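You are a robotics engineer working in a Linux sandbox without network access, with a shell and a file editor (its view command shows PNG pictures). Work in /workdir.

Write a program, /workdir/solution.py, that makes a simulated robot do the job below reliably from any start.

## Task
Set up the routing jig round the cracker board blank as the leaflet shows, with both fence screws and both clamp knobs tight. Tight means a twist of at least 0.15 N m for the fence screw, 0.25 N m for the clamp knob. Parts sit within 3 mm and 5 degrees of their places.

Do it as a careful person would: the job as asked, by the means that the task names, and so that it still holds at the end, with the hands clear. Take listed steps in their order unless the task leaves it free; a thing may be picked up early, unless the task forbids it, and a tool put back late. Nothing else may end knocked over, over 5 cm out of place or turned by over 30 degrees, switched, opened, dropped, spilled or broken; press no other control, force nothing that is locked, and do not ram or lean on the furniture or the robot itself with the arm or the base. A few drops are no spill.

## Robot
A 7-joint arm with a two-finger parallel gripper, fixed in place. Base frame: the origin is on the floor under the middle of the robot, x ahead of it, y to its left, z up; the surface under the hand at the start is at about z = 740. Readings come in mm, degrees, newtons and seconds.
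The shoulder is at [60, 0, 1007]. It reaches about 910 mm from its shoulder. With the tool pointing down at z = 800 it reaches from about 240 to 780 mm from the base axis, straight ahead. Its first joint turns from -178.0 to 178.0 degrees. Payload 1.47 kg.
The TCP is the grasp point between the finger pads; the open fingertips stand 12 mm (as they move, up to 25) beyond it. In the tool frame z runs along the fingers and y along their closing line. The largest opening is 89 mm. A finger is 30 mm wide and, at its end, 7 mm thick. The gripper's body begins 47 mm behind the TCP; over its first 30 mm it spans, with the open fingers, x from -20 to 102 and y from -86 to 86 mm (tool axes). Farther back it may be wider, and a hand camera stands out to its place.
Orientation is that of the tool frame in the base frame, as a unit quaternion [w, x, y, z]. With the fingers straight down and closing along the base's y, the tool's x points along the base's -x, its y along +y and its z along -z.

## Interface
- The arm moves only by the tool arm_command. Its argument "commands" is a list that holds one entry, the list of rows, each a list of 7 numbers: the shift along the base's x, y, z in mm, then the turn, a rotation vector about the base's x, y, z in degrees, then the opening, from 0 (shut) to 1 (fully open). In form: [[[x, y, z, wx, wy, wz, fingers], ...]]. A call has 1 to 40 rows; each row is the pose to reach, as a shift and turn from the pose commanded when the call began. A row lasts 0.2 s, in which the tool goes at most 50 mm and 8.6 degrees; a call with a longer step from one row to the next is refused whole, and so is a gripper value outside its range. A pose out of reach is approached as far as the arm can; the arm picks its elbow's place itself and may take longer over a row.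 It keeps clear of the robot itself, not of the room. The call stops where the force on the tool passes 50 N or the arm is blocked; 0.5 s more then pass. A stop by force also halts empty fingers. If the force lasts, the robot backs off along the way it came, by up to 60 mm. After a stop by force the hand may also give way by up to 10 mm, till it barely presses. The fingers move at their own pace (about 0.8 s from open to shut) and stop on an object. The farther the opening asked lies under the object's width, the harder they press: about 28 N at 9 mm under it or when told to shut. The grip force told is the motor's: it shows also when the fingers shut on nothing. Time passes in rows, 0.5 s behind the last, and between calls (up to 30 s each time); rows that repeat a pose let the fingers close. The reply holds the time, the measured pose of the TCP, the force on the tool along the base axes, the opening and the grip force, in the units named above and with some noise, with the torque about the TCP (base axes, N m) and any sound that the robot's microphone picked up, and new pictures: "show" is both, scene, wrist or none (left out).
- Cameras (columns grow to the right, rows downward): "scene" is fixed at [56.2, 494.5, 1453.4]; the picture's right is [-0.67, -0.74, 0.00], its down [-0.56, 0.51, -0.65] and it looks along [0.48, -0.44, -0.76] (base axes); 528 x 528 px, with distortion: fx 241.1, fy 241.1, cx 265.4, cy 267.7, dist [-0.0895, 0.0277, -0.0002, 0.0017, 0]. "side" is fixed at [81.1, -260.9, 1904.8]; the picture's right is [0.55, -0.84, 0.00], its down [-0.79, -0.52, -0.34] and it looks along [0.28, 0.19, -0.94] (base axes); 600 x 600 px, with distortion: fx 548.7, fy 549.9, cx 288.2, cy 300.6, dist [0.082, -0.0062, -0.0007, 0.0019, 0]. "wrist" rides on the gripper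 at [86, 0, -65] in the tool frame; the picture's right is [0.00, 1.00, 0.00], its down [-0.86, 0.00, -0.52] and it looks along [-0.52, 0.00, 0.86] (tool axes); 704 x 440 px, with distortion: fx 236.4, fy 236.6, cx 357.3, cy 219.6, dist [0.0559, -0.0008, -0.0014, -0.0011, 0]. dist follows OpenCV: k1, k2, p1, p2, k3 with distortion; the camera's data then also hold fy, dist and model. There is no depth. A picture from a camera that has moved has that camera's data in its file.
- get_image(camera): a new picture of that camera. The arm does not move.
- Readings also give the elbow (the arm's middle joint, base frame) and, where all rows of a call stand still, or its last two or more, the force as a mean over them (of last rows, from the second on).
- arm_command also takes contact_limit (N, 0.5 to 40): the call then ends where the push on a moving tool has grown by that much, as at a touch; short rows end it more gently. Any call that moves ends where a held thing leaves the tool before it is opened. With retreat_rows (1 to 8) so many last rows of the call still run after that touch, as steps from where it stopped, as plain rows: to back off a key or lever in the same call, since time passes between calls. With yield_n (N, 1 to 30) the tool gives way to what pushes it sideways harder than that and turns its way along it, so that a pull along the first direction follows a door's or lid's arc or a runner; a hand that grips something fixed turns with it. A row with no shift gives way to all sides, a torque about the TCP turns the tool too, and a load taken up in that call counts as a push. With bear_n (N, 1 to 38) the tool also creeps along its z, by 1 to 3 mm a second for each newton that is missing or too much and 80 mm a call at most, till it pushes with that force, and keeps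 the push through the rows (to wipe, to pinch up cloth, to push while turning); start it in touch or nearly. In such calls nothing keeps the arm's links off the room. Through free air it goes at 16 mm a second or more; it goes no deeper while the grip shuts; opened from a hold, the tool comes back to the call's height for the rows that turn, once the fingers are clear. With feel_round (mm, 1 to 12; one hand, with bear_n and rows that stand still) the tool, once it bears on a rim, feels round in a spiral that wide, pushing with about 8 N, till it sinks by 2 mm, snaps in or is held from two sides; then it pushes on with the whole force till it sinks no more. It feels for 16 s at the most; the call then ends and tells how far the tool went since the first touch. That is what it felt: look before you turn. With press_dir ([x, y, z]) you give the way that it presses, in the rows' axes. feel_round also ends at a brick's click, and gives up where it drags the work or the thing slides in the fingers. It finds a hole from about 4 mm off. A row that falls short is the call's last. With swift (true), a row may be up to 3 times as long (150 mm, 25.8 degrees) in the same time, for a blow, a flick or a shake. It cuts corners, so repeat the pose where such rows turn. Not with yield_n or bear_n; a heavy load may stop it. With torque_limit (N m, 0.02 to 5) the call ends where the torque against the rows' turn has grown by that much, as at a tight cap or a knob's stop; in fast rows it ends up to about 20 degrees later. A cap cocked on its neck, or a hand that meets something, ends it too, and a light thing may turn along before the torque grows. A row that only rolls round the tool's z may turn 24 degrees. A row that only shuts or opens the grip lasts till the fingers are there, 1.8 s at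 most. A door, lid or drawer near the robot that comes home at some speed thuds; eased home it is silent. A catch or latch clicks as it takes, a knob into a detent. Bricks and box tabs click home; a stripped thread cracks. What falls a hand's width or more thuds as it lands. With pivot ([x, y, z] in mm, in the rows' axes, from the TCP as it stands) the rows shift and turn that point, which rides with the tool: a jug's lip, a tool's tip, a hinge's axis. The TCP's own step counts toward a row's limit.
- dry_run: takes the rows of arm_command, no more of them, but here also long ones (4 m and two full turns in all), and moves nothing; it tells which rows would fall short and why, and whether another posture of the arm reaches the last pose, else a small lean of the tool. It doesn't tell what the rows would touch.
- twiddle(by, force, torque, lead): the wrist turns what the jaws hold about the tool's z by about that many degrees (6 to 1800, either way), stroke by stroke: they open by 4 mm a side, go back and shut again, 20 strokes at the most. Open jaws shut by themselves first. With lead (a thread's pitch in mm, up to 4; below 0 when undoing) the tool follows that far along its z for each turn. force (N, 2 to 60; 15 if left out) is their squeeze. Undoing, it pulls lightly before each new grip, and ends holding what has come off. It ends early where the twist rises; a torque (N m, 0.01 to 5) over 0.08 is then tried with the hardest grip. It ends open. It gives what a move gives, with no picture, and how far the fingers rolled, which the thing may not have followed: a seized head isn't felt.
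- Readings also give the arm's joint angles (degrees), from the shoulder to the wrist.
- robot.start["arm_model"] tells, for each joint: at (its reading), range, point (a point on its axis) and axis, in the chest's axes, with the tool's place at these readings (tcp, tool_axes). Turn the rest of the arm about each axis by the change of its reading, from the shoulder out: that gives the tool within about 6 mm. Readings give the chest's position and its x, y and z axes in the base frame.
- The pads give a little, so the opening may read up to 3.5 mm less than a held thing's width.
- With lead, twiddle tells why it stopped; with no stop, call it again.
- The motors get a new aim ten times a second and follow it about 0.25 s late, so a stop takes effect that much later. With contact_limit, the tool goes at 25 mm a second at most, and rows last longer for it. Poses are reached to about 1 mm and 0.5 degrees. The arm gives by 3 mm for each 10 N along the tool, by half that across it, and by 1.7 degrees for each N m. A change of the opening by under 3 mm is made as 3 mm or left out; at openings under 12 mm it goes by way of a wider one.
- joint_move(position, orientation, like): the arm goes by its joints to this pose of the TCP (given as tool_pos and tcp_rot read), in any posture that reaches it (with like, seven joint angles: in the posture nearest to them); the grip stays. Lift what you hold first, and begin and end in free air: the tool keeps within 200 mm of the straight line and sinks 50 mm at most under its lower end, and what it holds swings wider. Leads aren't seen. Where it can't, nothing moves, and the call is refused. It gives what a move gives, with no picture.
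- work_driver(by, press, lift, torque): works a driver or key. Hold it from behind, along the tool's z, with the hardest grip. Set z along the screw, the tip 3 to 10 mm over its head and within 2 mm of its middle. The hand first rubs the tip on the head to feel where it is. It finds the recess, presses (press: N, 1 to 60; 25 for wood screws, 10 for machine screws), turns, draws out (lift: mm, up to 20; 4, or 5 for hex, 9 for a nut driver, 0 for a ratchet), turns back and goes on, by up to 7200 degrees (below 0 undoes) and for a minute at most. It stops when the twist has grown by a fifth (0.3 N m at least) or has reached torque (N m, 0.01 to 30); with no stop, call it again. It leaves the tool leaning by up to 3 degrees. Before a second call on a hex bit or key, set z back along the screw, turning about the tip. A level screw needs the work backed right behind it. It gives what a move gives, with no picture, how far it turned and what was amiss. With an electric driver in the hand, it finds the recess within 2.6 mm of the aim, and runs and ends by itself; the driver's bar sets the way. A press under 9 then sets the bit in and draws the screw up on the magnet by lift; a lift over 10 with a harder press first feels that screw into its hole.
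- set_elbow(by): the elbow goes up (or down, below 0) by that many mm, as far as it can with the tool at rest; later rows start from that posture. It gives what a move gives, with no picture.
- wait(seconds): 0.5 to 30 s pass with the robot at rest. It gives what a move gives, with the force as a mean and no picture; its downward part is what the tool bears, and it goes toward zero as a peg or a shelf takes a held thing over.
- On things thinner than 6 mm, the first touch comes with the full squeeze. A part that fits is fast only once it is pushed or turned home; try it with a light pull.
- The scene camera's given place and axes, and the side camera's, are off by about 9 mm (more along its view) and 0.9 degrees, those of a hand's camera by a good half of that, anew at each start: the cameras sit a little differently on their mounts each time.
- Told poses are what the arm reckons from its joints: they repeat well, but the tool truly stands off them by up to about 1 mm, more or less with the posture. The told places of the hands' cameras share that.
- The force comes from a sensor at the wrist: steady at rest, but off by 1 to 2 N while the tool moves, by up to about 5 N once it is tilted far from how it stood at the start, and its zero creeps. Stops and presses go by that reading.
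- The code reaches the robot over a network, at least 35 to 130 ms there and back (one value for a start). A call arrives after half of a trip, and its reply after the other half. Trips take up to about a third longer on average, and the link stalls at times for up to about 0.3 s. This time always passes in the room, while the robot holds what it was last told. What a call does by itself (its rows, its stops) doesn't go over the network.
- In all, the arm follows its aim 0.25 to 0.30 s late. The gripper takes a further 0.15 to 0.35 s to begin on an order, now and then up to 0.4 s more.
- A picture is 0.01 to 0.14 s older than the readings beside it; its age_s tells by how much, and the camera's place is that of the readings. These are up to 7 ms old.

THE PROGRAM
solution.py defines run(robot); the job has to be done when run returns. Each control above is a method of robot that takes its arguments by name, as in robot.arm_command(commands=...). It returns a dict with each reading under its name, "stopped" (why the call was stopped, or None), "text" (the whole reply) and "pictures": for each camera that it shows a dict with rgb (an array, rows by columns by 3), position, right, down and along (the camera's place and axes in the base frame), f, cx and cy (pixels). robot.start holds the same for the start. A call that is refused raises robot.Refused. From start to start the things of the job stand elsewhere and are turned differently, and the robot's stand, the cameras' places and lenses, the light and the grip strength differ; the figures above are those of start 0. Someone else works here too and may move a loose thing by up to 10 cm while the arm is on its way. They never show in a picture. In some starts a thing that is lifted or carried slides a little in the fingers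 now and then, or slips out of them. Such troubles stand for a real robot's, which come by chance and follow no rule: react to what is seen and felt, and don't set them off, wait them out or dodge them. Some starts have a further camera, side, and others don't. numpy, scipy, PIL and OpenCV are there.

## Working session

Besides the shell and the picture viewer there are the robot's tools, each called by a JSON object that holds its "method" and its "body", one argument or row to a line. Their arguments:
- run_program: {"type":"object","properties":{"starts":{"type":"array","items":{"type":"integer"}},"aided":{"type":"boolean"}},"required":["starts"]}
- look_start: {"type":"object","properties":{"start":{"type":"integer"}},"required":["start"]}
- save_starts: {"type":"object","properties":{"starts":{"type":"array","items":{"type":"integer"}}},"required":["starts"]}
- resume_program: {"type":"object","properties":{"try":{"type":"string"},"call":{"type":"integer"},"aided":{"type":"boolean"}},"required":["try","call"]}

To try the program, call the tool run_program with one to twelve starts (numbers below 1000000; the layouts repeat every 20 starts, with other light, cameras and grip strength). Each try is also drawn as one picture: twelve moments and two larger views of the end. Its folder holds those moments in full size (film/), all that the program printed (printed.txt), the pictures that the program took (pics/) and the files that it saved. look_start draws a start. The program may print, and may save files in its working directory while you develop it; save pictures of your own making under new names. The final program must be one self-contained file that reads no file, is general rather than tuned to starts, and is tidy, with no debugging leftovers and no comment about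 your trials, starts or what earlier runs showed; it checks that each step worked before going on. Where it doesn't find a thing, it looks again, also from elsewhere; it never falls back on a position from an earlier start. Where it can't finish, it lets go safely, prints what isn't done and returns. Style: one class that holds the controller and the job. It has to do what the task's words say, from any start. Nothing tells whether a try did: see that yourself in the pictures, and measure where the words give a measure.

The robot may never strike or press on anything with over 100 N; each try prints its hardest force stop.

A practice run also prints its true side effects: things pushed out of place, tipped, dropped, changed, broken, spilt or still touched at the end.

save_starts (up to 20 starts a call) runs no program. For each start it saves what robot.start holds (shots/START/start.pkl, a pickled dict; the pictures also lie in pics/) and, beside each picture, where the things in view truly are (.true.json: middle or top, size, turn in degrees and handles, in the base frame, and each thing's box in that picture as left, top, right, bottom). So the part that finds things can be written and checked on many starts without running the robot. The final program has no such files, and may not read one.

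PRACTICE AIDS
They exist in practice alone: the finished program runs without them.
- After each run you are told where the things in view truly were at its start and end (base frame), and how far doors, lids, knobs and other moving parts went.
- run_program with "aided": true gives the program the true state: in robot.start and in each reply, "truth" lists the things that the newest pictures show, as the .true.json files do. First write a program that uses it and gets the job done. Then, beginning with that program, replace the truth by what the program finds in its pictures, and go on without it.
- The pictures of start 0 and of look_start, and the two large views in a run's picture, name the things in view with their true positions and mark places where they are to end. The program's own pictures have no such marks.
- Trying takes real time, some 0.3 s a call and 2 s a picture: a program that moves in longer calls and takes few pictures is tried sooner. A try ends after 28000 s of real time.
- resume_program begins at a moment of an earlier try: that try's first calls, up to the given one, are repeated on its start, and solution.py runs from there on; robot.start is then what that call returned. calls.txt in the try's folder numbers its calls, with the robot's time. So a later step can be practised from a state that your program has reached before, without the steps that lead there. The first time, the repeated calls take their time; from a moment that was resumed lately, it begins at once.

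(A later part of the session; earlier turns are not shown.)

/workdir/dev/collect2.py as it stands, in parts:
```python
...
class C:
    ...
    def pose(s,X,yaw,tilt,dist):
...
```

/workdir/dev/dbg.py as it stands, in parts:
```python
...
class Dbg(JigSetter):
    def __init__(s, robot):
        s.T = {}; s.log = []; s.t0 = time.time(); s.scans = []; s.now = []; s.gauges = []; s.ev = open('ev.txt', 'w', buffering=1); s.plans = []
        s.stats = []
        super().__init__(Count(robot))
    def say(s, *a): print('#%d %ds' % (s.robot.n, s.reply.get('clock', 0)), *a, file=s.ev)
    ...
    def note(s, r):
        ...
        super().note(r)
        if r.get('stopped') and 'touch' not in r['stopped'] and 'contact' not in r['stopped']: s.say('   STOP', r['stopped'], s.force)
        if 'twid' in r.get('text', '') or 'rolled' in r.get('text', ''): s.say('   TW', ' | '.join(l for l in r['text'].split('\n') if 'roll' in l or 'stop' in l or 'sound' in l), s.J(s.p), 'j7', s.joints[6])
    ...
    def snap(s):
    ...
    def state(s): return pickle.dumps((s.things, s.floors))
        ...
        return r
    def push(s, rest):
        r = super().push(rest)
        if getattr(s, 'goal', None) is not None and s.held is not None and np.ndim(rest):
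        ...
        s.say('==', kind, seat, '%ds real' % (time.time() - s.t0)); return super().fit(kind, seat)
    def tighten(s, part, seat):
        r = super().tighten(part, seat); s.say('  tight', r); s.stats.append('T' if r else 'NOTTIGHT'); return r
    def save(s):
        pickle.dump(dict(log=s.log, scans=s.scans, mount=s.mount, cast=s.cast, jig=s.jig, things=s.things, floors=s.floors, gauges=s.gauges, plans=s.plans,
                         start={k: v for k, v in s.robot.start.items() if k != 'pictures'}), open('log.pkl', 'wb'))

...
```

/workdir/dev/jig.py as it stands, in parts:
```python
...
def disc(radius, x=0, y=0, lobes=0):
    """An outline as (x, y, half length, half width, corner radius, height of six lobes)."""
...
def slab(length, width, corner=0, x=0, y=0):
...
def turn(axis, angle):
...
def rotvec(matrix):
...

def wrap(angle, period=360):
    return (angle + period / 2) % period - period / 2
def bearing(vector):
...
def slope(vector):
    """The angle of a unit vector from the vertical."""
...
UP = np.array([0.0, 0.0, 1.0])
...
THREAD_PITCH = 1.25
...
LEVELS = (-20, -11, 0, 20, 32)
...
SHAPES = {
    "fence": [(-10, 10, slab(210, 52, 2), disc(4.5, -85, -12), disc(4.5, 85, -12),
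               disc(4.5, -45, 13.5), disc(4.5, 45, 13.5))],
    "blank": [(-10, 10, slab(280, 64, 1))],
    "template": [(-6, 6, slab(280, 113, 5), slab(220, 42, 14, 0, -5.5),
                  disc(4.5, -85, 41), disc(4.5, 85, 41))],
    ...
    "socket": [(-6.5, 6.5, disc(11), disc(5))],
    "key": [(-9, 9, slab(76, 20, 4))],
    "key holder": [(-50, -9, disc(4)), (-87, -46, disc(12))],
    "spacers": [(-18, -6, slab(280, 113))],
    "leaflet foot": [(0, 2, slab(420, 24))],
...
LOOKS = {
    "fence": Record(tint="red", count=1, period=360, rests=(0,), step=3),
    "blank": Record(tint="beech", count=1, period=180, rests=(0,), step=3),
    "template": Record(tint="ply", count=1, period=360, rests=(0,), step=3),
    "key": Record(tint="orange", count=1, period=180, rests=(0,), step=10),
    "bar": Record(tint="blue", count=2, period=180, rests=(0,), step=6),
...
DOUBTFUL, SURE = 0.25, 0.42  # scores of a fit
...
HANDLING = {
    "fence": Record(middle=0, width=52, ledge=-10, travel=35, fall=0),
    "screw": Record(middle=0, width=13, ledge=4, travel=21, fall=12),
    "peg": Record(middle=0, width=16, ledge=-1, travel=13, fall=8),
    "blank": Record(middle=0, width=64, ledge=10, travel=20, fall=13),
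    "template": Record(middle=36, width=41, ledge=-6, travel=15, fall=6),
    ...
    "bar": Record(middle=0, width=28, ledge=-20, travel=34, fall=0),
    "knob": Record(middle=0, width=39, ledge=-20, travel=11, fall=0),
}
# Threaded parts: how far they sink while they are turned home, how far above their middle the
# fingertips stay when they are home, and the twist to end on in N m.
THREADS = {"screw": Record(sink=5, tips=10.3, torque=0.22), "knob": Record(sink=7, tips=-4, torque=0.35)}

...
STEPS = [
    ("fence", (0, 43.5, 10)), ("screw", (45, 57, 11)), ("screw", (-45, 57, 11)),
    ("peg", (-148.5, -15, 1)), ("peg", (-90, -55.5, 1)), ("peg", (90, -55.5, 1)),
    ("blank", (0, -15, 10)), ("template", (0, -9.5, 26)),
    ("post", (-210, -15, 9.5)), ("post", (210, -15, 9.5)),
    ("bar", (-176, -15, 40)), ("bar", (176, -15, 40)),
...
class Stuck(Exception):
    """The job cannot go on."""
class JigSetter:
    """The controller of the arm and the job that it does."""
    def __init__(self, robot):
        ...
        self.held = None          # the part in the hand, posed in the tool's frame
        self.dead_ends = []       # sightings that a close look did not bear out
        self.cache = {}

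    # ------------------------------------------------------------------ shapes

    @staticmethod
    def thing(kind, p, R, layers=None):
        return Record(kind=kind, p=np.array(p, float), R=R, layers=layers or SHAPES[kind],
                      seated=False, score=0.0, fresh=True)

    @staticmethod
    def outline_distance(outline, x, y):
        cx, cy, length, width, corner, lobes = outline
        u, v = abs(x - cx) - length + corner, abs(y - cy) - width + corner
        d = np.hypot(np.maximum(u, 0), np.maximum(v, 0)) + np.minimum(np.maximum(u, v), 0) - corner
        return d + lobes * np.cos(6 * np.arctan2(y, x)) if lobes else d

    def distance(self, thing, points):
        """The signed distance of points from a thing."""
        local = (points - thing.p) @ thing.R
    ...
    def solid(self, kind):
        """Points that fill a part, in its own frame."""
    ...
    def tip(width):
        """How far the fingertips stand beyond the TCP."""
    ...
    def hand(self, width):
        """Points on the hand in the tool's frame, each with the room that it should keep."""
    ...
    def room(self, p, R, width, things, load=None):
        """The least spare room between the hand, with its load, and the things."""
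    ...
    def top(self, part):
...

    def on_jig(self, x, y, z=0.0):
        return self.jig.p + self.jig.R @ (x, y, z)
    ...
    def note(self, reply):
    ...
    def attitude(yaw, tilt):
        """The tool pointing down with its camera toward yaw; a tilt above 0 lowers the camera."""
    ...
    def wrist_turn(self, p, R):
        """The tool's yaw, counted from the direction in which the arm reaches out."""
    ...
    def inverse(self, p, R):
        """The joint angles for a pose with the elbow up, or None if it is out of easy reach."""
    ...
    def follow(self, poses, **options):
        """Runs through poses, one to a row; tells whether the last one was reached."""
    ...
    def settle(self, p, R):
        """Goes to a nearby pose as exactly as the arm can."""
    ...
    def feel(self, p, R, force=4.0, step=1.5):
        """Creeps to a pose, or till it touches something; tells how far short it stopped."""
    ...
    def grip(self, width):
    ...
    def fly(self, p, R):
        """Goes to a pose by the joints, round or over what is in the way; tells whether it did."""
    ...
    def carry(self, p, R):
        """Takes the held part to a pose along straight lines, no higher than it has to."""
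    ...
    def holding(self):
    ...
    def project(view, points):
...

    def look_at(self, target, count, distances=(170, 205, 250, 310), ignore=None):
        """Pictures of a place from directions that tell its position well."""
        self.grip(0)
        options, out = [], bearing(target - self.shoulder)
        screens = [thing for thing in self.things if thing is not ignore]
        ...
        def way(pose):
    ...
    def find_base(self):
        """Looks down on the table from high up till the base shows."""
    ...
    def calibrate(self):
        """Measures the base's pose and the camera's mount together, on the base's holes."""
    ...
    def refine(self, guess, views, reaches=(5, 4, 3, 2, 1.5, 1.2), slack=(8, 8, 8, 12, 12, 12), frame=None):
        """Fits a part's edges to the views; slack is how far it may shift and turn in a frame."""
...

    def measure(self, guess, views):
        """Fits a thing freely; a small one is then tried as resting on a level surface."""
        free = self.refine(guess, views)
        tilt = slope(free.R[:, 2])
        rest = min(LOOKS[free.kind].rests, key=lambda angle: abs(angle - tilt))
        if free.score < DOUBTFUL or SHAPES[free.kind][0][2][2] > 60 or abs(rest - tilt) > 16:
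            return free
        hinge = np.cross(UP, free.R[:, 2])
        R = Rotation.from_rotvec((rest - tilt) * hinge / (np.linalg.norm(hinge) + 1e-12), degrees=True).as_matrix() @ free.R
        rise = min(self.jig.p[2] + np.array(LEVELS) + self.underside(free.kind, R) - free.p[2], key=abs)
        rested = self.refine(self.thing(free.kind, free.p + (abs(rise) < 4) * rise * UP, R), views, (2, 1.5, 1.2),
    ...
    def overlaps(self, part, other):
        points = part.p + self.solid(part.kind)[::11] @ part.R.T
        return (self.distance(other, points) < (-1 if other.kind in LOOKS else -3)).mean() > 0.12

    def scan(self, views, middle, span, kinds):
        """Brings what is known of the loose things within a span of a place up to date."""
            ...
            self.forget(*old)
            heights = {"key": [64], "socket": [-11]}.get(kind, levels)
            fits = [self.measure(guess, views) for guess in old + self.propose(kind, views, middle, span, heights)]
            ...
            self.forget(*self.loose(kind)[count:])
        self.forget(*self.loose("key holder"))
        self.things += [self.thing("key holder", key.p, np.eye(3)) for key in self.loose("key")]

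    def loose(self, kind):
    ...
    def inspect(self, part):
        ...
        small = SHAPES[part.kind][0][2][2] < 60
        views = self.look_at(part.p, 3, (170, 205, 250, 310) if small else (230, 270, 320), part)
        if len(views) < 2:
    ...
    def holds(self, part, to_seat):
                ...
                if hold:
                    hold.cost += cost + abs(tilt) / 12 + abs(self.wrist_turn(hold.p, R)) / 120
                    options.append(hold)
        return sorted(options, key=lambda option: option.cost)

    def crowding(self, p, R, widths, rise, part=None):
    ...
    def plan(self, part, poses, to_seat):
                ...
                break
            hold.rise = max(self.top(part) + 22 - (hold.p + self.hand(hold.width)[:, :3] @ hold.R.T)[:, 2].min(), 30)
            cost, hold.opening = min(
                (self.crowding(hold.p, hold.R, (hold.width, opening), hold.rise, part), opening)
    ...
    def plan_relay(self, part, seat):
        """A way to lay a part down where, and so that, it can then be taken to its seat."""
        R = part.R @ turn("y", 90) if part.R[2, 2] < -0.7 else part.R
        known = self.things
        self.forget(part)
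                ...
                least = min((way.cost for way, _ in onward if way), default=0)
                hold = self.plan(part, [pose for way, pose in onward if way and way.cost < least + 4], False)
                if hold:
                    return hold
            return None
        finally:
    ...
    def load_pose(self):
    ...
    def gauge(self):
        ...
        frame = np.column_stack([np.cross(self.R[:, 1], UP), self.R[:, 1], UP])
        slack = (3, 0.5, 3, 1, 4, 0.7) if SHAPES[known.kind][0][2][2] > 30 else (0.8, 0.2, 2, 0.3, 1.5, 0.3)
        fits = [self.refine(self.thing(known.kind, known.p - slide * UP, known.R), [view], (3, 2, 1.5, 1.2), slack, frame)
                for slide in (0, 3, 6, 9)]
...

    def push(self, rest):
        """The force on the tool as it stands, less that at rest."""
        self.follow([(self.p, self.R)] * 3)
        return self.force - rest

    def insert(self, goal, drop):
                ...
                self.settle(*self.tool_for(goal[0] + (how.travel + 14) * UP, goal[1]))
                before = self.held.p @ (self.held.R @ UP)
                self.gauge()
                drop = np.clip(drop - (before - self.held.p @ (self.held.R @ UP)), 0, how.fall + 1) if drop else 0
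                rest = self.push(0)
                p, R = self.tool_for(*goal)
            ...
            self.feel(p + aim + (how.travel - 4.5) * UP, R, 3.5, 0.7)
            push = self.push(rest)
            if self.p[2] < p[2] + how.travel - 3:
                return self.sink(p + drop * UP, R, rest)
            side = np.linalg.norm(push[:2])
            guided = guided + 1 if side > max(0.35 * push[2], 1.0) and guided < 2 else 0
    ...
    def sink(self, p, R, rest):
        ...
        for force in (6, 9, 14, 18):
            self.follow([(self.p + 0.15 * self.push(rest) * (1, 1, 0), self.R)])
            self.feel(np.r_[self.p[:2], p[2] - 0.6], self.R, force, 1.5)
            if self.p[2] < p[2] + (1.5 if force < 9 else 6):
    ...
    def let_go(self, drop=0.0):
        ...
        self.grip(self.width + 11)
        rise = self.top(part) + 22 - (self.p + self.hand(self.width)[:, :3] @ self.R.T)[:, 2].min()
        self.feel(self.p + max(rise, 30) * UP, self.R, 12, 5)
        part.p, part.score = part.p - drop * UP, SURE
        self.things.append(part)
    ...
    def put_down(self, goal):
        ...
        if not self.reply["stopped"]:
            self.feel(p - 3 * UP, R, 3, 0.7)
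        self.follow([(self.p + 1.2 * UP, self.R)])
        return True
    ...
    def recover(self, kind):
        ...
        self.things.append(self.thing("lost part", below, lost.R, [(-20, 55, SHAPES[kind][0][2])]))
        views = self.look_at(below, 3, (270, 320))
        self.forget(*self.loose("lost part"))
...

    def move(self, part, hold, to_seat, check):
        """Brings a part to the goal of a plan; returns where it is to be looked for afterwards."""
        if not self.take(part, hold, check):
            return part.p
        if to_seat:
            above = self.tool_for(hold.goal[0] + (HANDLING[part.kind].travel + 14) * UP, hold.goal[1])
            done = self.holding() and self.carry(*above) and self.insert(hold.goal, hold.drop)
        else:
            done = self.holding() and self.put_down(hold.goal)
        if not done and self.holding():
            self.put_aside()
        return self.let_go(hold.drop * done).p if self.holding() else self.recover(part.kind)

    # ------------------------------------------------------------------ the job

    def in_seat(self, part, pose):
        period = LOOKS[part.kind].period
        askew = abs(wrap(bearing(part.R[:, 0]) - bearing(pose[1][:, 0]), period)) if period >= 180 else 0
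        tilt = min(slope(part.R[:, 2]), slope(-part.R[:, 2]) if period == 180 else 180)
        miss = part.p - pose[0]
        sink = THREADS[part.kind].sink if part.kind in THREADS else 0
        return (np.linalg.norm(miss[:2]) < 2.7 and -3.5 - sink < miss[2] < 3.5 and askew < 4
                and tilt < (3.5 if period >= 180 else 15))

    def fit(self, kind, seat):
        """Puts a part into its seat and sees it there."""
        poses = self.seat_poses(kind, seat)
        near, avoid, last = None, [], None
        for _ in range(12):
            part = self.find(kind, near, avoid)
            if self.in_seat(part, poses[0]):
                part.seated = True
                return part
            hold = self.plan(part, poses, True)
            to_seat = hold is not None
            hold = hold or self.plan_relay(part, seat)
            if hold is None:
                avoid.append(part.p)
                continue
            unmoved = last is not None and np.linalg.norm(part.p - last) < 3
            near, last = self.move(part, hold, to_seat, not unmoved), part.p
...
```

View /tmp/a.png

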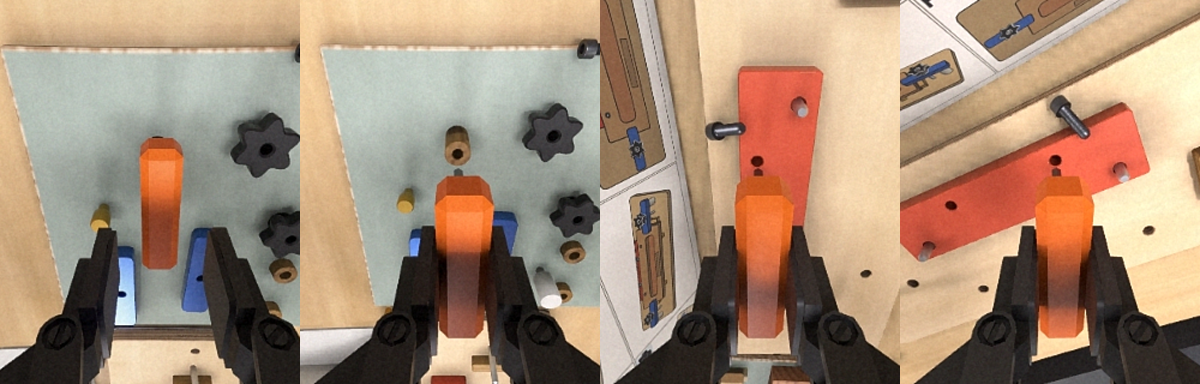

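```bash
cd /workdir/dev && cp jig.py jig_v2.py && python - <<'E'
s=open('jig.py').read()
def rep(a,b,n=1):
    global s
    assert s.count(a)==n,(s.count(a),a)
    s=s.replace(a,b)
rep('''    "key": [(-9, 9, slab(76, 20, 4))],
    "key holder": [(-50, -9, disc(4)), (-87, -46, disc(12))],
''','''    "key": [(-9, 9, slab(76, 20, 4)), (-87, -9, disc(3.2))],
    "key holder": [(-87, -46, disc(11), disc(5))],
''')
rep('''    "knob": Record(middle=0, width=39, ledge=-20, travel=11, fall=0),
}''','''    "knob": Record(middle=0, width=39, ledge=-20, travel=11, fall=0),
    "key": Record(middle=0, width=20, ledge=-40, travel=41, fall=0),
}''')
rep('''THREADS = {"screw": Record(sink=5, tips=10.3, torque=0.22), "knob": Record(sink=7, tips=-4, torque=0.35)}''',
'''THREADS = {"screw": Record(sink=5, tips=10.3, torque=0.32), "knob": Record(sink=7, tips=-4, torque=0.42)}''')
rep('''heights = {"key": [64], "socket": [-11]}.get(kind, levels)''','''heights = LEVELS[1:2] if kind in ("key", "socket") else levels''')
rep('''        self.forget(*self.loose("key holder"))
        self.things += [self.thing("key holder", key.p, np.eye(3)) for key in self.loose("key")]
''','''        for key in self.loose("key"):
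            self.forget(*self.loose("key holder"))
            self.things.append(self.thing("key holder", key.p, np.eye(3)))
''')
rep('''        self.dead_ends = []       # sightings that a close look did not bear out
''','''        self.dead_ends = []       # sightings that a close look did not bear out
        self.bad_holds = []       # grips that did not bring their part to its goal
''')
# level a part
rep('''    def measure(self, guess, views):
        """Fits a thing freely; a small one is then tried as resting on a level surface."""
        free = self.refine(guess, views)
        tilt = slope(free.R[:, 2])
        rest = min(LOOKS[free.kind].rests, key=lambda angle: abs(angle - tilt))
        if free.score < DOUBTFUL or SHAPES[free.kind][0][2][2] > 60 or abs(rest - tilt) > 16:
            return free
        hinge = np.cross(UP, free.R[:, 2])
        R = Rotation.from_rotvec((rest - tilt) * hinge / (np.linalg.norm(hinge) + 1e-12), degrees=True).as_matrix() @ free.R
''','''    @staticmethod
    def at_rest(part):
        """The nearest turn in which a part can rest on level ground."""
        tilt, hinge = slope(part.R[:, 2]), np.cross(UP, part.R[:, 2]) + 1e-9
        rest = min(LOOKS[part.kind].rests, key=lambda angle: abs(angle - tilt))
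        return rotation((rest - tilt) * hinge / np.linalg.norm(hinge)) @ part.R

    def measure(self, guess, views):
        """Fits a thing freely; a small one is then tried as resting on a level surface."""
        free = self.refine(guess, views)
        R = self.at_rest(free)
        if free.score < DOUBTFUL or SHAPES[free.kind][0][2][2] > 60 or angle_between(R, free.R) > 16:
            return free
''')
rep('''def wrap(angle, period=360):''','''def rotation(vector):
    return Rotation.from_rotvec(vector, degrees=True).as_matrix()


def angle_between(first, second):
    return np.linalg.norm(rotvec(first @ second.T))


def wrap(angle, period=360):''')
rep('''        R = part.R @ turn("y", 90) if part.R[2, 2] < -0.7 else part.R
''','''        R = self.at_rest(part) @ turn("y", 90 * (part.R[2, 2] < -0.7))
''')
rep('''                    hold.cost += cost + abs(tilt) / 12 + abs(self.wrist_turn(hold.p, R)) / 120
''','''                    hold.cost += cost + abs(tilt) / 12 + abs(self.wrist_turn(hold.p, R)) / 120
                    hold.cost += sum(4 for bad in self.bad_holds
                                     if np.linalg.norm(bad.p - hold.p) < 15 and angle_between(bad.R, R) < 20)
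''')
rep('''            hold.rise = max(self.top(part) + 22 - (hold.p + self.hand(hold.width)[:, :3] @ hold.R.T)[:, 2].min(), 30)
''','''            hold.rise = max(self.rise_over(part, hold.p, hold.R, hold.width), 55 * (part.kind == "key"))
''')
rep('''        rise = self.top(part) + 22 - (self.p + self.hand(self.width)[:, :3] @ self.R.T)[:, 2].min()
        self.feel(self.p + max(rise, 30) * UP, self.R, 12, 5)
''','''        self.feel(self.p + self.rise_over(part, self.p, self.R, self.width) * UP, self.R, 12, 5)
''')
rep('''    def on_jig(self, x, y, z=0.0):''','''    def rise_over(self, part, p, R, width):
        """How far the hand has to rise from a pose to stand well clear above a part."""
        return max(self.top(part) + 22 - (p + self.hand(width)[:, :3] @ R.T)[:, 2].min(), 30)

    def on_jig(self, x, y, z=0.0):''')
# gauge only long parts
rep('''        slack = (3, 0.5, 3, 1, 4, 0.7) if SHAPES[known.kind][0][2][2] > 30 else (0.8, 0.2, 2, 0.3, 1.5, 0.3)
''','''        slack = 3, 0.5, 3, 1, 4, 0.7
''')
rep('''                before = self.held.p @ (self.held.R @ UP)
                self.gauge()
                drop = np.clip(drop - (before - self.held.p @ (self.held.R @ UP)), 0, how.fall + 1) if drop else 0
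''','''                if SHAPES[self.held.kind][0][2][2] > 50:
                    before = self.load_pose().p[2]
                    self.gauge()
                    drop = np.clip(drop + self.load_pose().p[2] - before, 0, how.fall + 1) if drop else 0
''')
rep('''            push = self.push(rest)
            if self.p[2] < p[2] + how.travel - 3:
                return self.sink(p + drop * UP, R, rest)
''','''            push = self.push(rest, 1.2 * bool(self.reply["stopped"]))
            if self.p[2] < p[2] + how.travel - 3.3:
                return self.sink(p + drop * UP, R, rest)
''')
rep('''    def push(self, rest):
        """The force on the tool as it stands, less that at rest."""
        self.follow([(self.p, self.R)] * 3)
''','''    def push(self, rest, depth=0.0):
        """The force on the tool, less that at rest, when it is told to stand deeper by so much."""
        self.follow([(self.p - depth * UP, self.R)] * 3)
''')
rep('''            self.follow([(self.p + 0.15 * self.push(rest) * (1, 1, 0), self.R)])
''','''            self.follow([(self.p + 0.2 * self.push(rest, 1.2 * (force > 6)) * (1, 1, 0), self.R)])
''')
a=s.index('    def move(self, part, hold, to_seat, check):')
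s=s[:a]+'''    def move(self, part, hold, to_seat, check):
        """Brings a part to the goal of a plan; tells whether it got there, and where to look for it."""
        if not self.take(part, hold, check):
            return False, part.p
        if to_seat:
            above = self.tool_for(hold.goal[0] + (HANDLING[part.kind].travel + 14) * UP, hold.goal[1])
            done = self.holding() and self.carry(*above) and self.insert(hold.goal, hold.drop)
        else:
            done = self.holding() and self.put_down(hold.goal)
        if not done and self.holding():
            self.put_aside()
        if not self.holding():
            return False, self.recover(part.kind)
        return done, self.let_go(hold.drop * done).p

    # ------------------------------------------------------------------ threads

    def roll(self, angle, step, lead=0.0, **options):
        """Turns the tool about the vertical, clockwise below 0, and follows a thread's lead."""
        count = int(abs(angle) / step) + 1
        rows = [[0, 0, float(lead * part / 360), 0, 0, float(part), self.opening]
                for part in angle * np.arange(1, count + 1) / count]
        self.note(self.robot.arm_command(commands=[rows], **options))

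    def twist(self):
        """The torque about the vertical on the tool as it stands."""
        self.follow([(self.p, self.R)] * 2)
        return self.reply["torque"][2]

    def wind(self, torque, rest, **options):
        """Turns on in small steps till the twist is reached, then eases off; tells whether it was."""
        for _ in range(14):
            twist = self.twist() - rest
            if twist >= torque and self.twist() - rest >= 0.9 * torque:
                self.roll(1, 1, **options)
                return True
            if self.wrist_turn(self.p, self.R) < -165:
                break
            self.roll(-4 if twist < 0.5 * torque else -2, 2, **options)
        return False

    def spin(self, part, seat):
        """Turns a screw down, or a knob tight, with the fingers; tells whether that went as it should."""
        thread, how, knob = THREADS[part.kind], HANDLING[part.kind], part.kind == "knob"
        home, opening = self.on_jig(*seat), how.width + (18 if knob else 11)
        p = home + (thread.tips + self.tip(how.width)) * UP
        out = bearing(home - self.shoulder)
        R = self.attitude(out + 120 + wrap(bearing(part.R[:, 0]) + 30 - out, 60), 0)
        if not self.fly(p + 40 * UP, R):
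            return False
        self.grip(opening)
        self.settle(p + 28 * UP, R)
        done = False
        for stroke in range((12 if knob else 6) if self.feel(p, R, 4, 2) < 2.5 else 0):
            if stroke:
                self.grip(opening)
                self.roll((155 - self.wrist_turn(self.p, self.R)) // 60 * 60, 23)
            self.settle(p, self.attitude(bearing(self.R[:, 1]) + 90, 0))
            rest = self.twist()
            self.grip(0)
            if not -4 < self.width - how.width < 7:
                break
            angle = -150 - self.wrist_turn(self.p, self.R)
            if knob:
                self.roll(angle, 10, THREAD_PITCH, torque_limit=0.2)
                done = bool(self.reply["stopped"]) and self.wind(thread.torque, rest)
            else:
                self.roll(angle, 20)
                done = stroke == 5
            if done:
                break
        self.grip(opening)
        self.feel(self.p + 40 * UP, self.R, 12, 5)
        return done

    def take_key(self):
        """Draws the hex key out of its holder; returns the plan that puts it back."""
        for _ in range(5):
            key = self.find("key")
            hold = self.plan(key, [(key.p, key.R)], True)
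            if hold is not None and self.take(key, hold, True):
                return hold
            self.bad_holds += [hold] * (hold is not None)
        raise Stuck("the hex key could not be taken")

    def return_key(self, hold):
        above = self.tool_for(hold.goal[0] + (HANDLING["key"].travel + 14) * UP, hold.goal[1])
        if not (self.carry(*above) and self.insert(hold.goal, 0)):
            raise Stuck("the hex key did not go back into its holder")
        self.let_go()

    # ------------------------------------------------------------------ the job

    def in_seat(self, part, pose):
        period = LOOKS[part.kind].period
        askew = abs(wrap(bearing(part.R[:, 0]) - bearing(pose[1][:, 0]), period)) if period >= 180 else 0
        tilt = min(slope(part.R[:, 2]), slope(-part.R[:, 2]) if period == 180 else 180)
        miss = part.p - pose[0]
        sink = THREADS[part.kind].sink if part.kind in THREADS else 0
        return (np.linalg.norm(miss[:2]) < 2.7 and -3.5 - sink < miss[2] < 3.5 and askew < 4
                and tilt < (3.5 if period >= 180 else 15))

    def seen_at(self, kind, pose):
        """The part of a kind as a close look shows it about a pose, however poorly."""
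        old = [thing for thing in self.loose(kind) if np.linalg.norm(thing.p - pose[0]) < 15]
        views = self.look_at(pose[0], 2, SHAPES[kind][0][2][2] > 60, old[0] if old else None)
        known = self.things
        self.forget(*old)
        fits = [self.refine(self.thing(kind, pose[0] + rise * UP, pose[1]), views, (3, 2, 1.5, 1.2), (3, 3, 5, 4, 4, 8))
                for rise in (0, 4, -4)]
        self.things = known
        return max(fits, key=lambda fit: fit.score)

    def accept(self, part):
        self.forget(*(thing for thing in self.loose(part.kind) if np.linalg.norm(thing.p - part.p) < 15))
        part.seated = True
        self.things.append(part)
        return part

    def fit(self, kind, seat):
        """Puts a part into its seat and sees it there."""
        poses = self.seat_poses(kind, seat)
        near, avoid, last = None, [], None
        for _ in range(self.patience):
            part = self.find(kind, near, avoid)
            if self.in_seat(part, poses[0]):
                return self.accept(part)
            hold = self.plan(part, poses, True)
            to_seat = hold is not None
            hold = hold or self.plan_relay(part, seat)
            if hold is None:
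                avoid.append(part.p)
                continue
            unmoved = last is not None and np.linalg.norm(part.p - last) < 3
            last = part.p
            done, near = self.move(part, hold, to_seat, not unmoved)
            if not done:
                self.bad_holds.append(hold)
            elif to_seat:
                part = self.seen_at(kind, hold.goal)
                if part.score > 0.33 and self.in_seat(part, hold.goal):
                    return self.accept(part)
        raise Stuck(f"the {kind} did not go into its place")

    patience = 12

    def fasten(self, kind, seat):
        """Fits a threaded part, turns it home and sees that it has gone all the way down."""
        part = self.fit(kind, seat)
        for _ in range(3):
            done = self.spin(part, seat)
            part.seated = False
            part = self.seen_at(kind, (self.on_jig(*seat), part.R))
            if part.score < DOUBTFUL:
                part = self.fit(kind, seat)
                continue
            self.accept(part)
            if done and abs(part.p[2] - self.on_jig(*seat)[2]) < 3:
                return
        raise Stuck(f"the {kind} could not be turned home")

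    def park(self):
        """Empties the hand and takes it clear of the jig."""
        if self.holding():
            self.put_aside()
            self.let_go()
        if self.jig is not None:
            out = bearing(self.jig.p - self.shoulder)
            if not self.fly(self.on_jig(0, -60, 260), self.attitude(out, 0)):
                self.feel(self.p + 100 * UP, self.R, 8, 5)

    def work(self):
        done = 0
        try:
            self.find_base()
            self.survey(self.calibrate())
            for kind, seat in STEPS:
                (self.fasten if kind in THREADS else self.fit)(kind, seat)
                done += 1
        except (Stuck, self.robot.Refused) as trouble:
            print(f"Stopped: {trouble}. Not done: {', '.join(kind for kind, _ in STEPS[done:])}.")
        else:
            print("The jig is set up, with both screws and both knobs tight.")
        self.park()


def run(robot):
    JigSetter(robot).work()
'''
rep('''    def look_at(self, target, count, distances=(170, 205, 250, 310), ignore=None):
        """Pictures of a place from directions that tell its position well."""
        self.grip(0)
''','''    def look_at(self, target, count, wide=False, ignore=None):
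        """Pictures of a place from directions that tell its position well."""
        self.grip(0)
        distances = (230, 270, 320) if wide else (170, 205, 250, 310)
''')
rep('''self.look_at(part.p, 3, (170, 205, 250, 310) if small else (230, 270, 320), part)''','''self.look_at(part.p, 3, not small, part)''')
rep('''self.look_at(below, 3, (270, 320))''','''self.look_at(below, 3, True)''')
open('jig.py','w').write(s)
E
cat > o13.py <<'E'
from off import *
import time
def tl(R): return np.degrees(np.arcsin(np.clip(-R[2,0],-1,1)))
def show(h):
    if h is None: return 'None'
    ax=h.goal[1]@h.load.R.T
    return 'cost %.1f tilt %.0f wrist %.0f open %.0f/%.0f load %s drop %.1f gap %.1f -> tilt %.0f wrist %.0f at %s'%(h.cost,tl(h.R),s.wrist_turn(h.p,h.R),h.opening,h.width,h.load.p.round(1),h.drop,h.gap,tl(ax),s.wrist_turn(h.goal[0],ax),(s.jig.R.T@(h.goal[0]-s.jig.p)).round(0))
s,V,D=load('018_start42')
for i in (1,2,5):
    part,seat,st=D['plans'][i]; s.things,s.floors=pickle.loads(st)
    part=min(s.loose('screw'),key=lambda t:np.linalg.norm(t.p-part.p)); t0=time.time()
    print(desc(s,D,part),show(s.plan_relay(part,seat)),time.time()-t0)
for run in ('018_start42','018_start0','018_start43'):
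    s,V,D=load(run); n,m,sp,k,st=D['scans'][0]; s.things,s.floors=pickle.loads(st)
    s.scan([V[j] for j in n],m,sp,['key'])
    key=s.loose('key')[0]; print(desc(s,D,key), show(s.plan(key,[(key.p,key.R)],True)))
E
python o13.py
```

```text
screw     0.66 jig [ 547.1 -148.4   -9.2] tilt 111 err [-0.3  0.4 -1.3] tilt 110 None 22.177130222320557
screw     0.68 jig [ 547.4 -148.1   -8.3] tilt 115 err [ 0.2  0.3 -0.4] tilt 110 None 23.521833419799805
screw     0.67 jig [ 547.  -148.3   -8.7] tilt 111 err [-0.2  0.5 -0.7] tilt 110 None 24.130680322647095
key       0.51 jig [475.4  35.7  71.6] tilt   0 err [ 0.5  0.1 33.6] tilt 0 cost 3.1 tilt -20 wrist -47 open 36/20 load [ 0.  -0.  13.7] drop 0.0 gap 20.0 -> tilt -20 wrist -47 at [475.  36.  72.]
key       0.48 jig [474.8  34.7  72. ] tilt   0 err [ 0.5 -0.1 33.8] tilt 0 cost 0.9 tilt -0 wrist -43 open 36/20 load [ 0. -0. 16.] drop 0.0 gap 20.0 -> tilt 0 wrist -43 at [475.  35.  72.]
key       0.52 jig [480.2  40.4  71.6] tilt   0 err [ 0.8 -0.2 34.1] tilt 0 cost 4.2 tilt -30 wrist -48 open 36/20 load [ 0.   0.  12.2] drop 0.0 gap 20.0 -> tilt -30 wrist -47 at [480.  40.  72.]
```

```bash
cd /workdir/dev && cat > o14.py <<'E'
from off import *
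s,V,D=load('018_start42')
part,seat,st=D['plans'][1]; s.things,s.floors=pickle.loads(st)
part=min(s.loose('screw'),key=lambda t:np.linalg.norm(t.p-part.p))
print('axis',s.jig.R.T@part.R[:,2], 'r',np.linalg.norm((part.p-s.shoulder)[:2]))
for t in s.things+s.floors:
    if s.distance(t,part.p)<80: print(t.kind,s.jig.R.T@(t.p-s.jig.p),s.distance(t,part.p).round(1), t.layers[0] if t.kind=='board' else '')
s.forget(part)
H=s.holds(part,False); print(len(H))
def tl(R): return np.degrees(np.arcsin(np.clip(-R[2,0],-1,1)))
for h in H[:14]:
    rise=s.rise_over(part,h.p,h.R,h.width)
    print('%.1f tilt %.0f w %.0f gap %.1f'%(h.cost,tl(h.R),h.width,h.gap),h.load.p,'floor %.1f things %.1f'%(s.room(h.p,h.R,h.width,s.floors),s.room(h.p,h.R,h.width,s.things)),[s.inverse(h.p+l*UP,h.R) is not None for l in (0,rise)], s.crowding(h.p,h.R,(h.width,h.width+11),rise,part))
n=D['scans'][9][0]; ims=[overlay(s,part,V[j],56,2.5) for j in n]
s,V,D=load('018_start0'); n,m,sp,k,st=D['scans'][0]; s.things,s.floors=pickle.loads(st)
s.scan([V[j] for j in n],m,sp,['key']); key=s.loose('key')[0]; key.p[2]=s.jig.p[2]+76
vs=sorted([V[j] for j in n],key=lambda v:np.linalg.norm(s.project(v,key.p)-v.centre))[:3]
ims+=[overlay(s,key,v,56,2.5) for v in vs]
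cv2.imwrite('/tmp/a.png',np.vstack([np.hstack(ims[i:i+3]) for i in (0,3)])[...,::-1])
E
python o14.py
```

```text
axis [ 0.6  -0.72 -0.35] r 703.7405309059596
screw [ 547.06 -148.38   -9.23] -3.6 
screw [ 541.43 -143.89   -9.85] 3.4 
socket [ 515.37 -159.82   -3.08] 22.3 
table [0. 0. 0.] 10.8 
board [397. -24.   0.] 2.1 (-20, -11, (0, 0, 164.00001525878906, 149.0, 0, 0))
0
```

View /tmp/a.png

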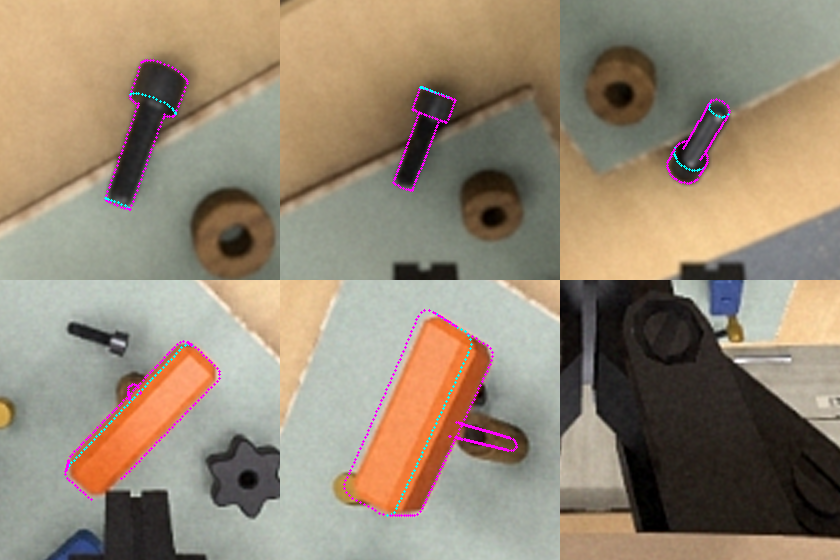

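```bash
cd /workdir/dev && python - <<'E'
s=open('jig.py').read()
def rep(a,b,n=1):
    global s
    assert s.count(a)==n,(s.count(a),a)
    s=s.replace(a,b)
rep('''        points = part.p + self.solid(part.kind)[::11] @ part.R.T
        return (''','''        if part.kind == other.kind and np.linalg.norm(part.p - other.p) < 14:
            return True
        points = part.p + self.solid(part.kind)[::11] @ part.R.T
        return (''')
rep('''            key = self.find("key")
''','''            key = self.find("key")
            key.p[2], key.R = self.jig.p[2] + LEVELS[1] + 87, self.at_rest(key)
''')
rep('''            self.things.append(self.thing("key holder", key.p, np.eye(3)))''','''            self.things.append(self.thing("key holder", np.r_[key.p[:2], self.jig.p[2] + LEVELS[1]], np.eye(3)))''')
rep('''"key holder": [(-87, -46, disc(11), disc(5))],''','''"key holder": [(0, 41, disc(11), disc(5))],''')
open('jig.py','w').write(s)
E
cat > o14.py <<'E'
from off import *
import time
def tl(R): return np.degrees(np.arcsin(np.clip(-R[2,0],-1,1)))
def show(h):
    if h is None: return 'None'
    ax=h.goal[1]@h.load.R.T
    return 'cost %.1f tilt %.0f wrist %.0f open %.0f/%.0f load %s drop %.1f gap %.1f -> tilt %.0f wrist %.0f at %s'%(h.cost,tl(h.R),s.wrist_turn(h.p,h.R),h.opening,h.width,h.load.p.round(1),h.drop,h.gap,tl(ax),s.wrist_turn(h.goal[0],ax),(s.jig.R.T@(h.goal[0]-s.jig.p)).round(0))
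s,V,D=load('018_start42')
for i in (9,10,13):
    rescan(s,V,D,i)
    print([desc(s,D,t) for t in s.loose('screw')])
    part=s.loose('screw')[0]; s.forget(*s.loose('screw')[1:]); t0=time.time()
    print(show(s.plan_relay(part,(45,57,11))),time.time()-t0)
E
python o14.py
```

```text
['screw     0.66 jig [ 547.1 -148.4   -9.2] tilt 111 err [-0.3  0.4 -1.3] tilt 110', 'screw     0.31 jig [ 615.9 -165.6   -5.4] tilt  83 err [ 36.2 -60.6   2.6] tilt 110']
None 25.258177042007446
['screw     0.68 jig [ 547.4 -148.1   -8.3] tilt 115 err [ 0.2  0.3 -0.4] tilt 110']
None 25.00117564201355
['screw     0.67 jig [ 547.  -148.3   -8.7] tilt 111 err [-0.2  0.5 -0.7] tilt 110']
None 26.21945071220398
```

```bash
cd /workdir/dev && cat > o14.py <<'E'
from off import *
s,V,D=load('018_start42')
rescan(s,V,D,10); part=s.loose('screw')[0]
print('axis',s.jig.R.T@part.R[:,2], 'r',np.linalg.norm((part.p-s.shoulder)[:2]))
b=[t for t in s.floors if t.kind=='board']
for t in b: print(s.jig.R.T@(t.p-s.jig.p),bearing(s.jig.R.T@t.R[:,0]),t.layers, s.distance(t,part.p+part.R[:,2]*np.array([[17],[13],[9],[0],[-9],[-17]])))
s.forget(part)
H=s.holds(part,False); print(len(H))
def tl(R): return np.degrees(np.arcsin(np.clip(-R[2,0],-1,1)))
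for h in H[:14]:
    rise=s.rise_over(part,h.p,h.R,h.width)
    print('%.1f tilt %.0f w %.0f gap %.1f'%(h.cost,tl(h.R),h.width,h.gap),h.load.p,'floor %.1f things %.1f'%(s.room(h.p,h.R,h.width,s.floors),s.room(h.p,h.R,h.width,s.things)),[s.inverse(h.p+l*UP,h.R) is not None for l in (0,rise)], s.crowding(h.p,h.R,(h.width,h.width+11),rise,part))
R=s.at_rest(part); print(slope(R[:,2]))
import itertools
for poses in itertools.islice(s.clearings('screw',R),0,8,4):
    print(s.jig.R.T@(poses[0][0]-s.jig.p),[ (lambda w: w and round(w.cost,1))(s.plan(s.thing('screw',*pose),s.seat_poses('screw',(45,57,11)),True)) for pose in poses])
E
python o14.py
```

```text
axis [ 0.57 -0.7  -0.42] r 704.186448348672
[-408.25  -58.1     0.  ] 92.9108333933586 [(-20, -11, (0, 0, 142.2425537109375, 149.01345825195312, 0, 0))] [810.05 807.88 805.71 800.86 796.04 791.77]
[397. -24.   0.] 89.9999981272453 [(-20, -11, (0, 0, 164.00001525878906, 149.0, 0, 0))] [11.2   8.9   6.6   3.03  6.47  9.85]
17
5.7 tilt -0 w 7 gap 3.6 [ 3.63 -0.   25.72] floor 3.6 things 8.7 [True, True] 2.508819304754451
5.8 tilt -0 w 7 gap 3.6 [-3.63  0.   25.72] floor 3.6 things 8.7 [True, True] 2.508819304754451
6.9 tilt -10 w 7 gap 1.8 [ 3.28 -0.   27.08] floor 1.8 things 8.0 [True, True] 2.4880088251650054
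7.0 tilt 10 w 7 gap 1.8 [-3.28  0.   27.08] floor 1.8 things 8.0 [True, True] 2.4880088251650054
7.6 tilt 10 w 7 gap 1.0 [ 7.86 -0.   24.32] floor 1.0 things 8.5 [True, True] 2.8933840701159914
7.8 tilt -10 w 7 gap 1.0 [-7.86  0.   24.32] floor 1.0 things 8.5 [True, True] 2.8933840701159914
9.4 tilt 20 w 7 gap 1.2 [15.98 -0.   22.88] floor 1.2 things 8.4 [True, True] 2.4219521088905527
9.4 tilt -20 w 7 gap 1.3 [-1.17 -0.   28.36] floor 1.3 things 6.7 [True, True] 2.470898038330173
9.5 tilt -20 w 7 gap 1.2 [-15.98   0.    22.88] floor 1.2 things 8.4 [True, True] 2.4219521088905527
9.5 tilt 20 w 7 gap 1.3 [ 1.17  0.   28.36] floor 1.3 things 6.7 [True, True] 2.470898038330178
11.1 tilt -30 w 7 gap 0.8 [-1.71 -0.   30.31] floor 0.8 things 6.5 [True, True] 2.508893690468284
11.2 tilt 30 w 7 gap 0.8 [ 1.71  0.   30.31] floor 0.8 things 1.7 [True, True] 4.228396538201871
12.4 tilt -59 w 7 gap 0.8 [-9.58 -0.   30.26] floor 0.9 things -14.6 [True, True] inf
12.8 tilt -38 w 7 gap 1.2 [-4.18 -0.   31.35] floor 1.2 things 6.2 [True, True] 2.823612738345058
83.0
[ -0.   -55.     5.61] [np.float64(20.0), np.float64(15.0), np.float64(15.4), np.float64(18.4), np.float64(16.4), np.float64(15.8), np.float64(17.4), None, np.float64(16.8), np.float64(15.7), np.float64(15.8), np.float64(15.3)]
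[ 80.   -55.     5.61] [np.float64(15.0), np.float64(15.1), np.float64(15.6), np.float64(16.1), np.float64(16.2), np.float64(16.0), np.float64(17.6), None, np.float64(16.3), np.float64(16.1), np.float64(15.6), None]
```

```bash
cd /workdir/dev && python - <<'E'
s=open('jig.py').read()
def rep(a,b,n=1):
    global s
    assert s.count(a)==n,(s.count(a),a)
    s=s.replace(a,b)
rep('''                hold = self.plan(part, [pose for way, pose in onward if way and way.cost < least + 4], False)
                if hold:
                    return hold
''','''                good = [pose for way, pose in onward if way and way.cost < least + 4]
                for fall in (0, 4, 9):
                    hold = self.plan(part, [(p + fall * UP, axes) for p, axes in good], False)
                    if hold:
                        return hold
''')
rep('''            self.feel(p - 3 * UP, R, 3, 0.7)
''','''            self.feel(p - 12 * UP, R, 3, 0.7)
''')
open('jig.py','w').write(s)
E
cat > show.py <<'E'
from off import *
import time
def tl(R): return np.degrees(np.arcsin(np.clip(-R[2,0],-1,1)))
def show(s,h):
    if h is None: return 'None'
    ax=h.goal[1]@h.load.R.T
    return 'cost %.1f tilt %.0f wrist %.0f open %.0f/%.0f load %s drop %.1f gap %.1f -> tilt %.0f wrist %.0f at %s'%(h.cost,tl(h.R),s.wrist_turn(h.p,h.R),h.opening,h.width,h.load.p.round(1),h.drop,h.gap,tl(ax),s.wrist_turn(h.goal[0],ax),(s.jig.R.T@(h.goal[0]-s.jig.p)).round(0))
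E
cat > o14.py <<'E'
from show import *
s,V,D=load('018_start42')
for i in (9,10):
    rescan(s,V,D,i)
    part=s.loose('screw')[0]; s.forget(*s.loose('screw')[1:]); t0=time.time()
    print(show(s,s.plan_relay(part,(45,57,11))),time.time()-t0)
E
python o14.py; python - <<'E'
import pickle
for n in range(20):
    st=pickle.load(open(f'/workdir/shots/{n}/start.pkl','rb')); print(n,st['tool_pos'],end='; ')
E
```

```text
cost 9.2 tilt -0 wrist -82 open 18/7 load [ 3.7  0.  25.4] drop 0.0 gap 2.4 -> tilt -28 wrist -73 at [ -0. -55.  10.] 7.808891296386719
cost 8.9 tilt -0 wrist -83 open 18/7 load [ 3.6 -0.  25.7] drop 0.0 gap 3.6 -> tilt -32 wrist -62 at [ -0. -55.  10.] 7.84002947807312
0 [449.8, -288.1, 1031.0]; 1 [423.0, -316.7, 1041.2]; 2 [430.2, 313.1, 1036.7]; 3 [226.1, 377.3, 1027.0]; 4 [146.0, 386.4, 1111.8]; 5 [454.5, -280.6, 1016.1]; 6 [345.5, 169.1, 1008.7]; 7 [410.3, 99.0, 1112.2]; 8 [437.8, -304.5, 1057.6]; 9 [416.3, -62.9, 1066.3]; 10 [456.3, -108.5, 1032.6]; 11 [456.9, -70.9, 1048.6]; 12 [450.9, 104.9, 1035.1]; 13 [146.9, 390.0, 1041.3]; 14 [352.9, -329.6, 1020.1]; 15 [391.4, -16.7, 1070.1]; 16 [390.2, -175.2, 1110.5]; 17 [183.7, -416.4, 1108.0]; 18 [439.0, -304.5, 1026.4]; 19 [435.0, 52.6, 1042.8]; 
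```

```bash
cd /workdir/dev && python - <<'E'
s=open('dbg.py').read()
def rep(a,b,n=1):
    global s
    assert s.count(a)==n,(s.count(a),a)
    s=s.replace(a,b)
rep("""'touch' not in r['stopped'] and 'contact' not in r['stopped']""","""'as much as was asked' not in r['stopped']""")
rep("""    def push(s, rest):
        r = super().push(rest)""","""    def push(s, rest, depth=0.0):
        r = super().push(rest, depth)""")
rep("""    def tighten(s, part, seat):
        r = super().tighten(part, seat); s.say('  tight', r); s.stats.append('T' if r else 'NOTTIGHT'); return r
""","""    def spin(s, part, seat):
        s.tw = []; r = super().spin(part, seat); s.say('  spin', r, ' '.join(s.tw)); s.stats.append('T' if r else 'NOTTIGHT'); return r
    tw = []
    def roll(s, angle, step, lead=0.0, **o):
        a = s.wrist_turn(s.p, s.R); w = s.width; super().roll(angle, step, lead, **o)
        if angle < -20: s.tw.append('[%.0f w%.1f>%.1f T%.2f%s]' % (s.wrist_turn(s.p, s.R) - a, w, s.width, s.reply['torque'][2], '!' if s.reply['stopped'] else ''))
    def twist(s):
        r = super().twist(); s.tw.append('%.2f' % r); return r
    def seen_at(s, kind, pose):
        s.seens.append((len(s.log), kind, pose, s.state())); r = super().seen_at(kind, pose)
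        s.say(' seen_at', len(s.seens) - 1, s.d(r, 2), 'miss', s.jig.R.T @ (r.p - pose[0])); return r
    def find(s, *a):
        if time.time() - s.t0 > CAP: raise TimeoutError()
        return super().find(*a)
""")
rep("s.stats = []","s.stats = []; s.seens = []")
rep("plans=s.plans,","plans=s.plans, seens=s.seens,")
a=s.index('def run(robot):')
s=s[:a]+'''CAP = 3000
def run(robot):
    s = Dbg(robot)
    try:
        job(s) if 'job' in globals() else s.work()
    except Exception:
        traceback.print_exc(file=s.ev); print(traceback.format_exc()[-400:])
    finally:
        s.save(); s.say('END %ds real' % (time.time() - s.t0), ' '.join(s.stats))
'''
open('dbg.py','w').write(s)
E
cat > mk.sh <<'E'
#!/bin/sh
cd /workdir; cat dev/jig.py dev/dbg.py $1 > solution.py; python -m py_compile solution.py
E
cat > x1.py <<'E'


def which(s):
    L = {0: [449.8, -288.1, 1031.0], 6: [345.5, 169.1, 1008.7], 8: [437.8, -304.5, 1057.6], 16: [390.2, -175.2, 1110.5]}
    return next((n for n, p in L.items() if np.linalg.norm(np.array(s.robot.start['tool_pos']) - p) < 2), None)


def job(s):
    n = which(s); s.patience = 4
    s.find_base(); s.survey(s.calibrate())
    if n is None:
        for kind, seat in STEPS:
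            if kind == 'screw': continue
            try: (s.fasten if kind in THREADS else s.fit)(kind, seat)
            except Stuck as e: s.say('STUCK', e); s.stats.append('STUCK')
        return s.park()
    s.fit(*STEPS[0]); s.fasten(*STEPS[1])
    hold = s.take_key(); s.say('key', s.d(s.load_pose()), 'tilt', tl(s.R), hold.load.p); s.snap()
    head = s.on_jig(45, 57, 28); K = s.load_pose().R; K = turn('z', bearing(K[:, 0]))
    K = turn('z', 50 - s.wrist_turn(*s.tool_for(head, K))) @ K
    def pose(off, yaw, z): return s.tool_for(head + np.r_[off, 87 + z], turn('z', yaw) @ K)
    def tip():
        k = s.load_pose(); return k.p - 87 * k.R[:, 2] - head
    def yaw(): return bearing(K.T @ s.load_pose().R[:, 0])
    def st(t, F=True):
        if F: s.follow([(s.p, s.R)] * 3)
        s.say(t, 'tip', tip(), 'yaw %.0f' % yaw(), 'lean %.1f' % slope(s.load_pose().R[:, 2]), 'F', s.force - F0, 'T', [round(x, 2) for x in s.reply['torque']], (s.reply['stopped'] or '')[:60])
    def extra(): return ' | '.join(l for l in s.reply['text'].split('\n') if l.split(':')[0] not in ('clock', 'tool_pos', 'tcp_rot', 'wrist_force', 'mean force', 'torque', 'width', 'grasp_force', 'joint angles', 'elbow', 'chest position', 'chest axes'))[:300]
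    def piv(): return [float(x) for x in tip() + head - s.p]
    def cmd(rows, **o):
        try: s.note(s.robot.arm_command(commands=[[[float(x) for x in r] + [s.opening] for r in rows]], **o))
        except s.robot.Refused as e: s.say('REFUSED', e)
    B = dict(press_dir=[0, 0, -1])
    def goto(off, y, z=2.0):
        if tip()[2] < 1: s.follow([(s.p + (2.5 - tip()[2]) * UP, s.R)] * 2)
        s.settle(*pose(off, y, z))
    s.carry(*pose((0, 0), 0, 25)); s.settle(*pose((0, 0), 0, 6)); F0 = s.push(0); s.snap(); s.say('over', s.d(s.load_pose(), 1))
    def S1():
        cmd([np.zeros(6)] * 3, bear_n=6, feel_round=3, **B); s.say('    ', extra()); st('  S1 round')
        if tip()[2] > -2:
            cmd([[0, 0, 0, 0, 0, -5 * i] for i in range(1, 15)], bear_n=5, pivot=piv(), torque_limit=0.15, **B); st('  S1 turn')
    def S2(r0=0.0, r1=2.4):
        for k in range(3):
            t = np.arange(1, 41) / 40; r = np.sqrt(t) * r1; a = 2 * np.pi * (3 * t + k / 3)
            y = 34 * 2 / np.pi * np.arcsin(np.sin(2 * np.pi * t * 2.3))
            o = np.r_[c0 - tip()[:2]]
            cmd([[o[0] + r[i] * np.cos(a[i]), o[1] + r[i] * np.sin(a[i]), 0, 0, 0, y[i]] for i in range(40)], bear_n=4, pivot=piv(), torque_limit=0.15, **B); st('  S2 rub')
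            if tip()[2] < -2: break
    def touch():
        s.feel(s.p - (tip()[2] + 3.5) * UP, s.R, 2.5, 0.7); st('  touch')
    c, ph = np.zeros(2), None
    if n in (0, 16):
        s.note(s.robot.work_driver(by=200, press=10, lift=5, torque=0.25)); s.say('WD', extra()); st('wd', False); st('wd')
        if tip()[2] < -1.5:
            s.roll(2, 2); st('eased'); c, ph = tip()[:2] + 0.15 * (s.force - F0)[:2], yaw()
    else:
        c0 = np.zeros(2); goto(c0, 0); touch()
        if tip()[2] > -2: S1()
        if tip()[2] > -2: S2()
        if tip()[2] < -2: c, ph = tip()[:2] + 0.15 * (s.force - F0)[:2], yaw()
    s.snap(); s.say('centre', c, ph, s.d(s.load_pose(), 1))
    if ph is not None:
        ph = wrap(ph, 60)
        for d, dp in (((0, 0), 0), ((0.6, 0), 0), ((-0.6, 0), 0), ((0, 0.6), 0), ((0, -0.6), 0), ((1.2, 0), 0), ((-1.2, 0), 0), ((0, 1.2), 0), ((0, -1.2), 0), ((1.8, 0), 0), ((0, -1.8), 0),
                      ((0, 0), 8), ((0, 0), -8), ((0, 0), 16), ((0, 0), -16), ((0, 0), 30), ((1, 0), 30), ((0, 1), 15)):
            goto(c + d, ph + dp); a = tip()[:2] - c
            cmd([np.zeros(6)] * 8, bear_n=5, **B); st('map %s %s at %s' % (d, dp, a))
    for i, a in enumerate((0.3, 2.0, 3.6, 5.2, 1.2, 4.4)):
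        c0 = c + 1.6 * np.array([np.cos(a), np.sin(a)]); goto(c0, (ph or 0) + (25, -20, 30)[i % 3]); s.say('trial', i, c0); touch()
        (S1 if i % 2 else S2)()
    if ph is not None:
        goto(c, ph); touch()
        if tip()[2] > -2: S1()
        if tip()[2] < -2:
            s.tw = []; rest = s.twist(); s.roll(-60, 4, pivot=piv(), torque_limit=0.15); r = s.wind(0.45, rest, pivot=piv()); st('wind %s %s' % (r, ' '.join(s.tw)))
    s.feel(s.p + 25 * UP, s.R, 20, 3); s.snap(); s.say('out', s.d(s.load_pose(), 1))
    s.return_key(hold); s.park()
E
./mk.sh dev/x1.py
```

```text
(no output)
```

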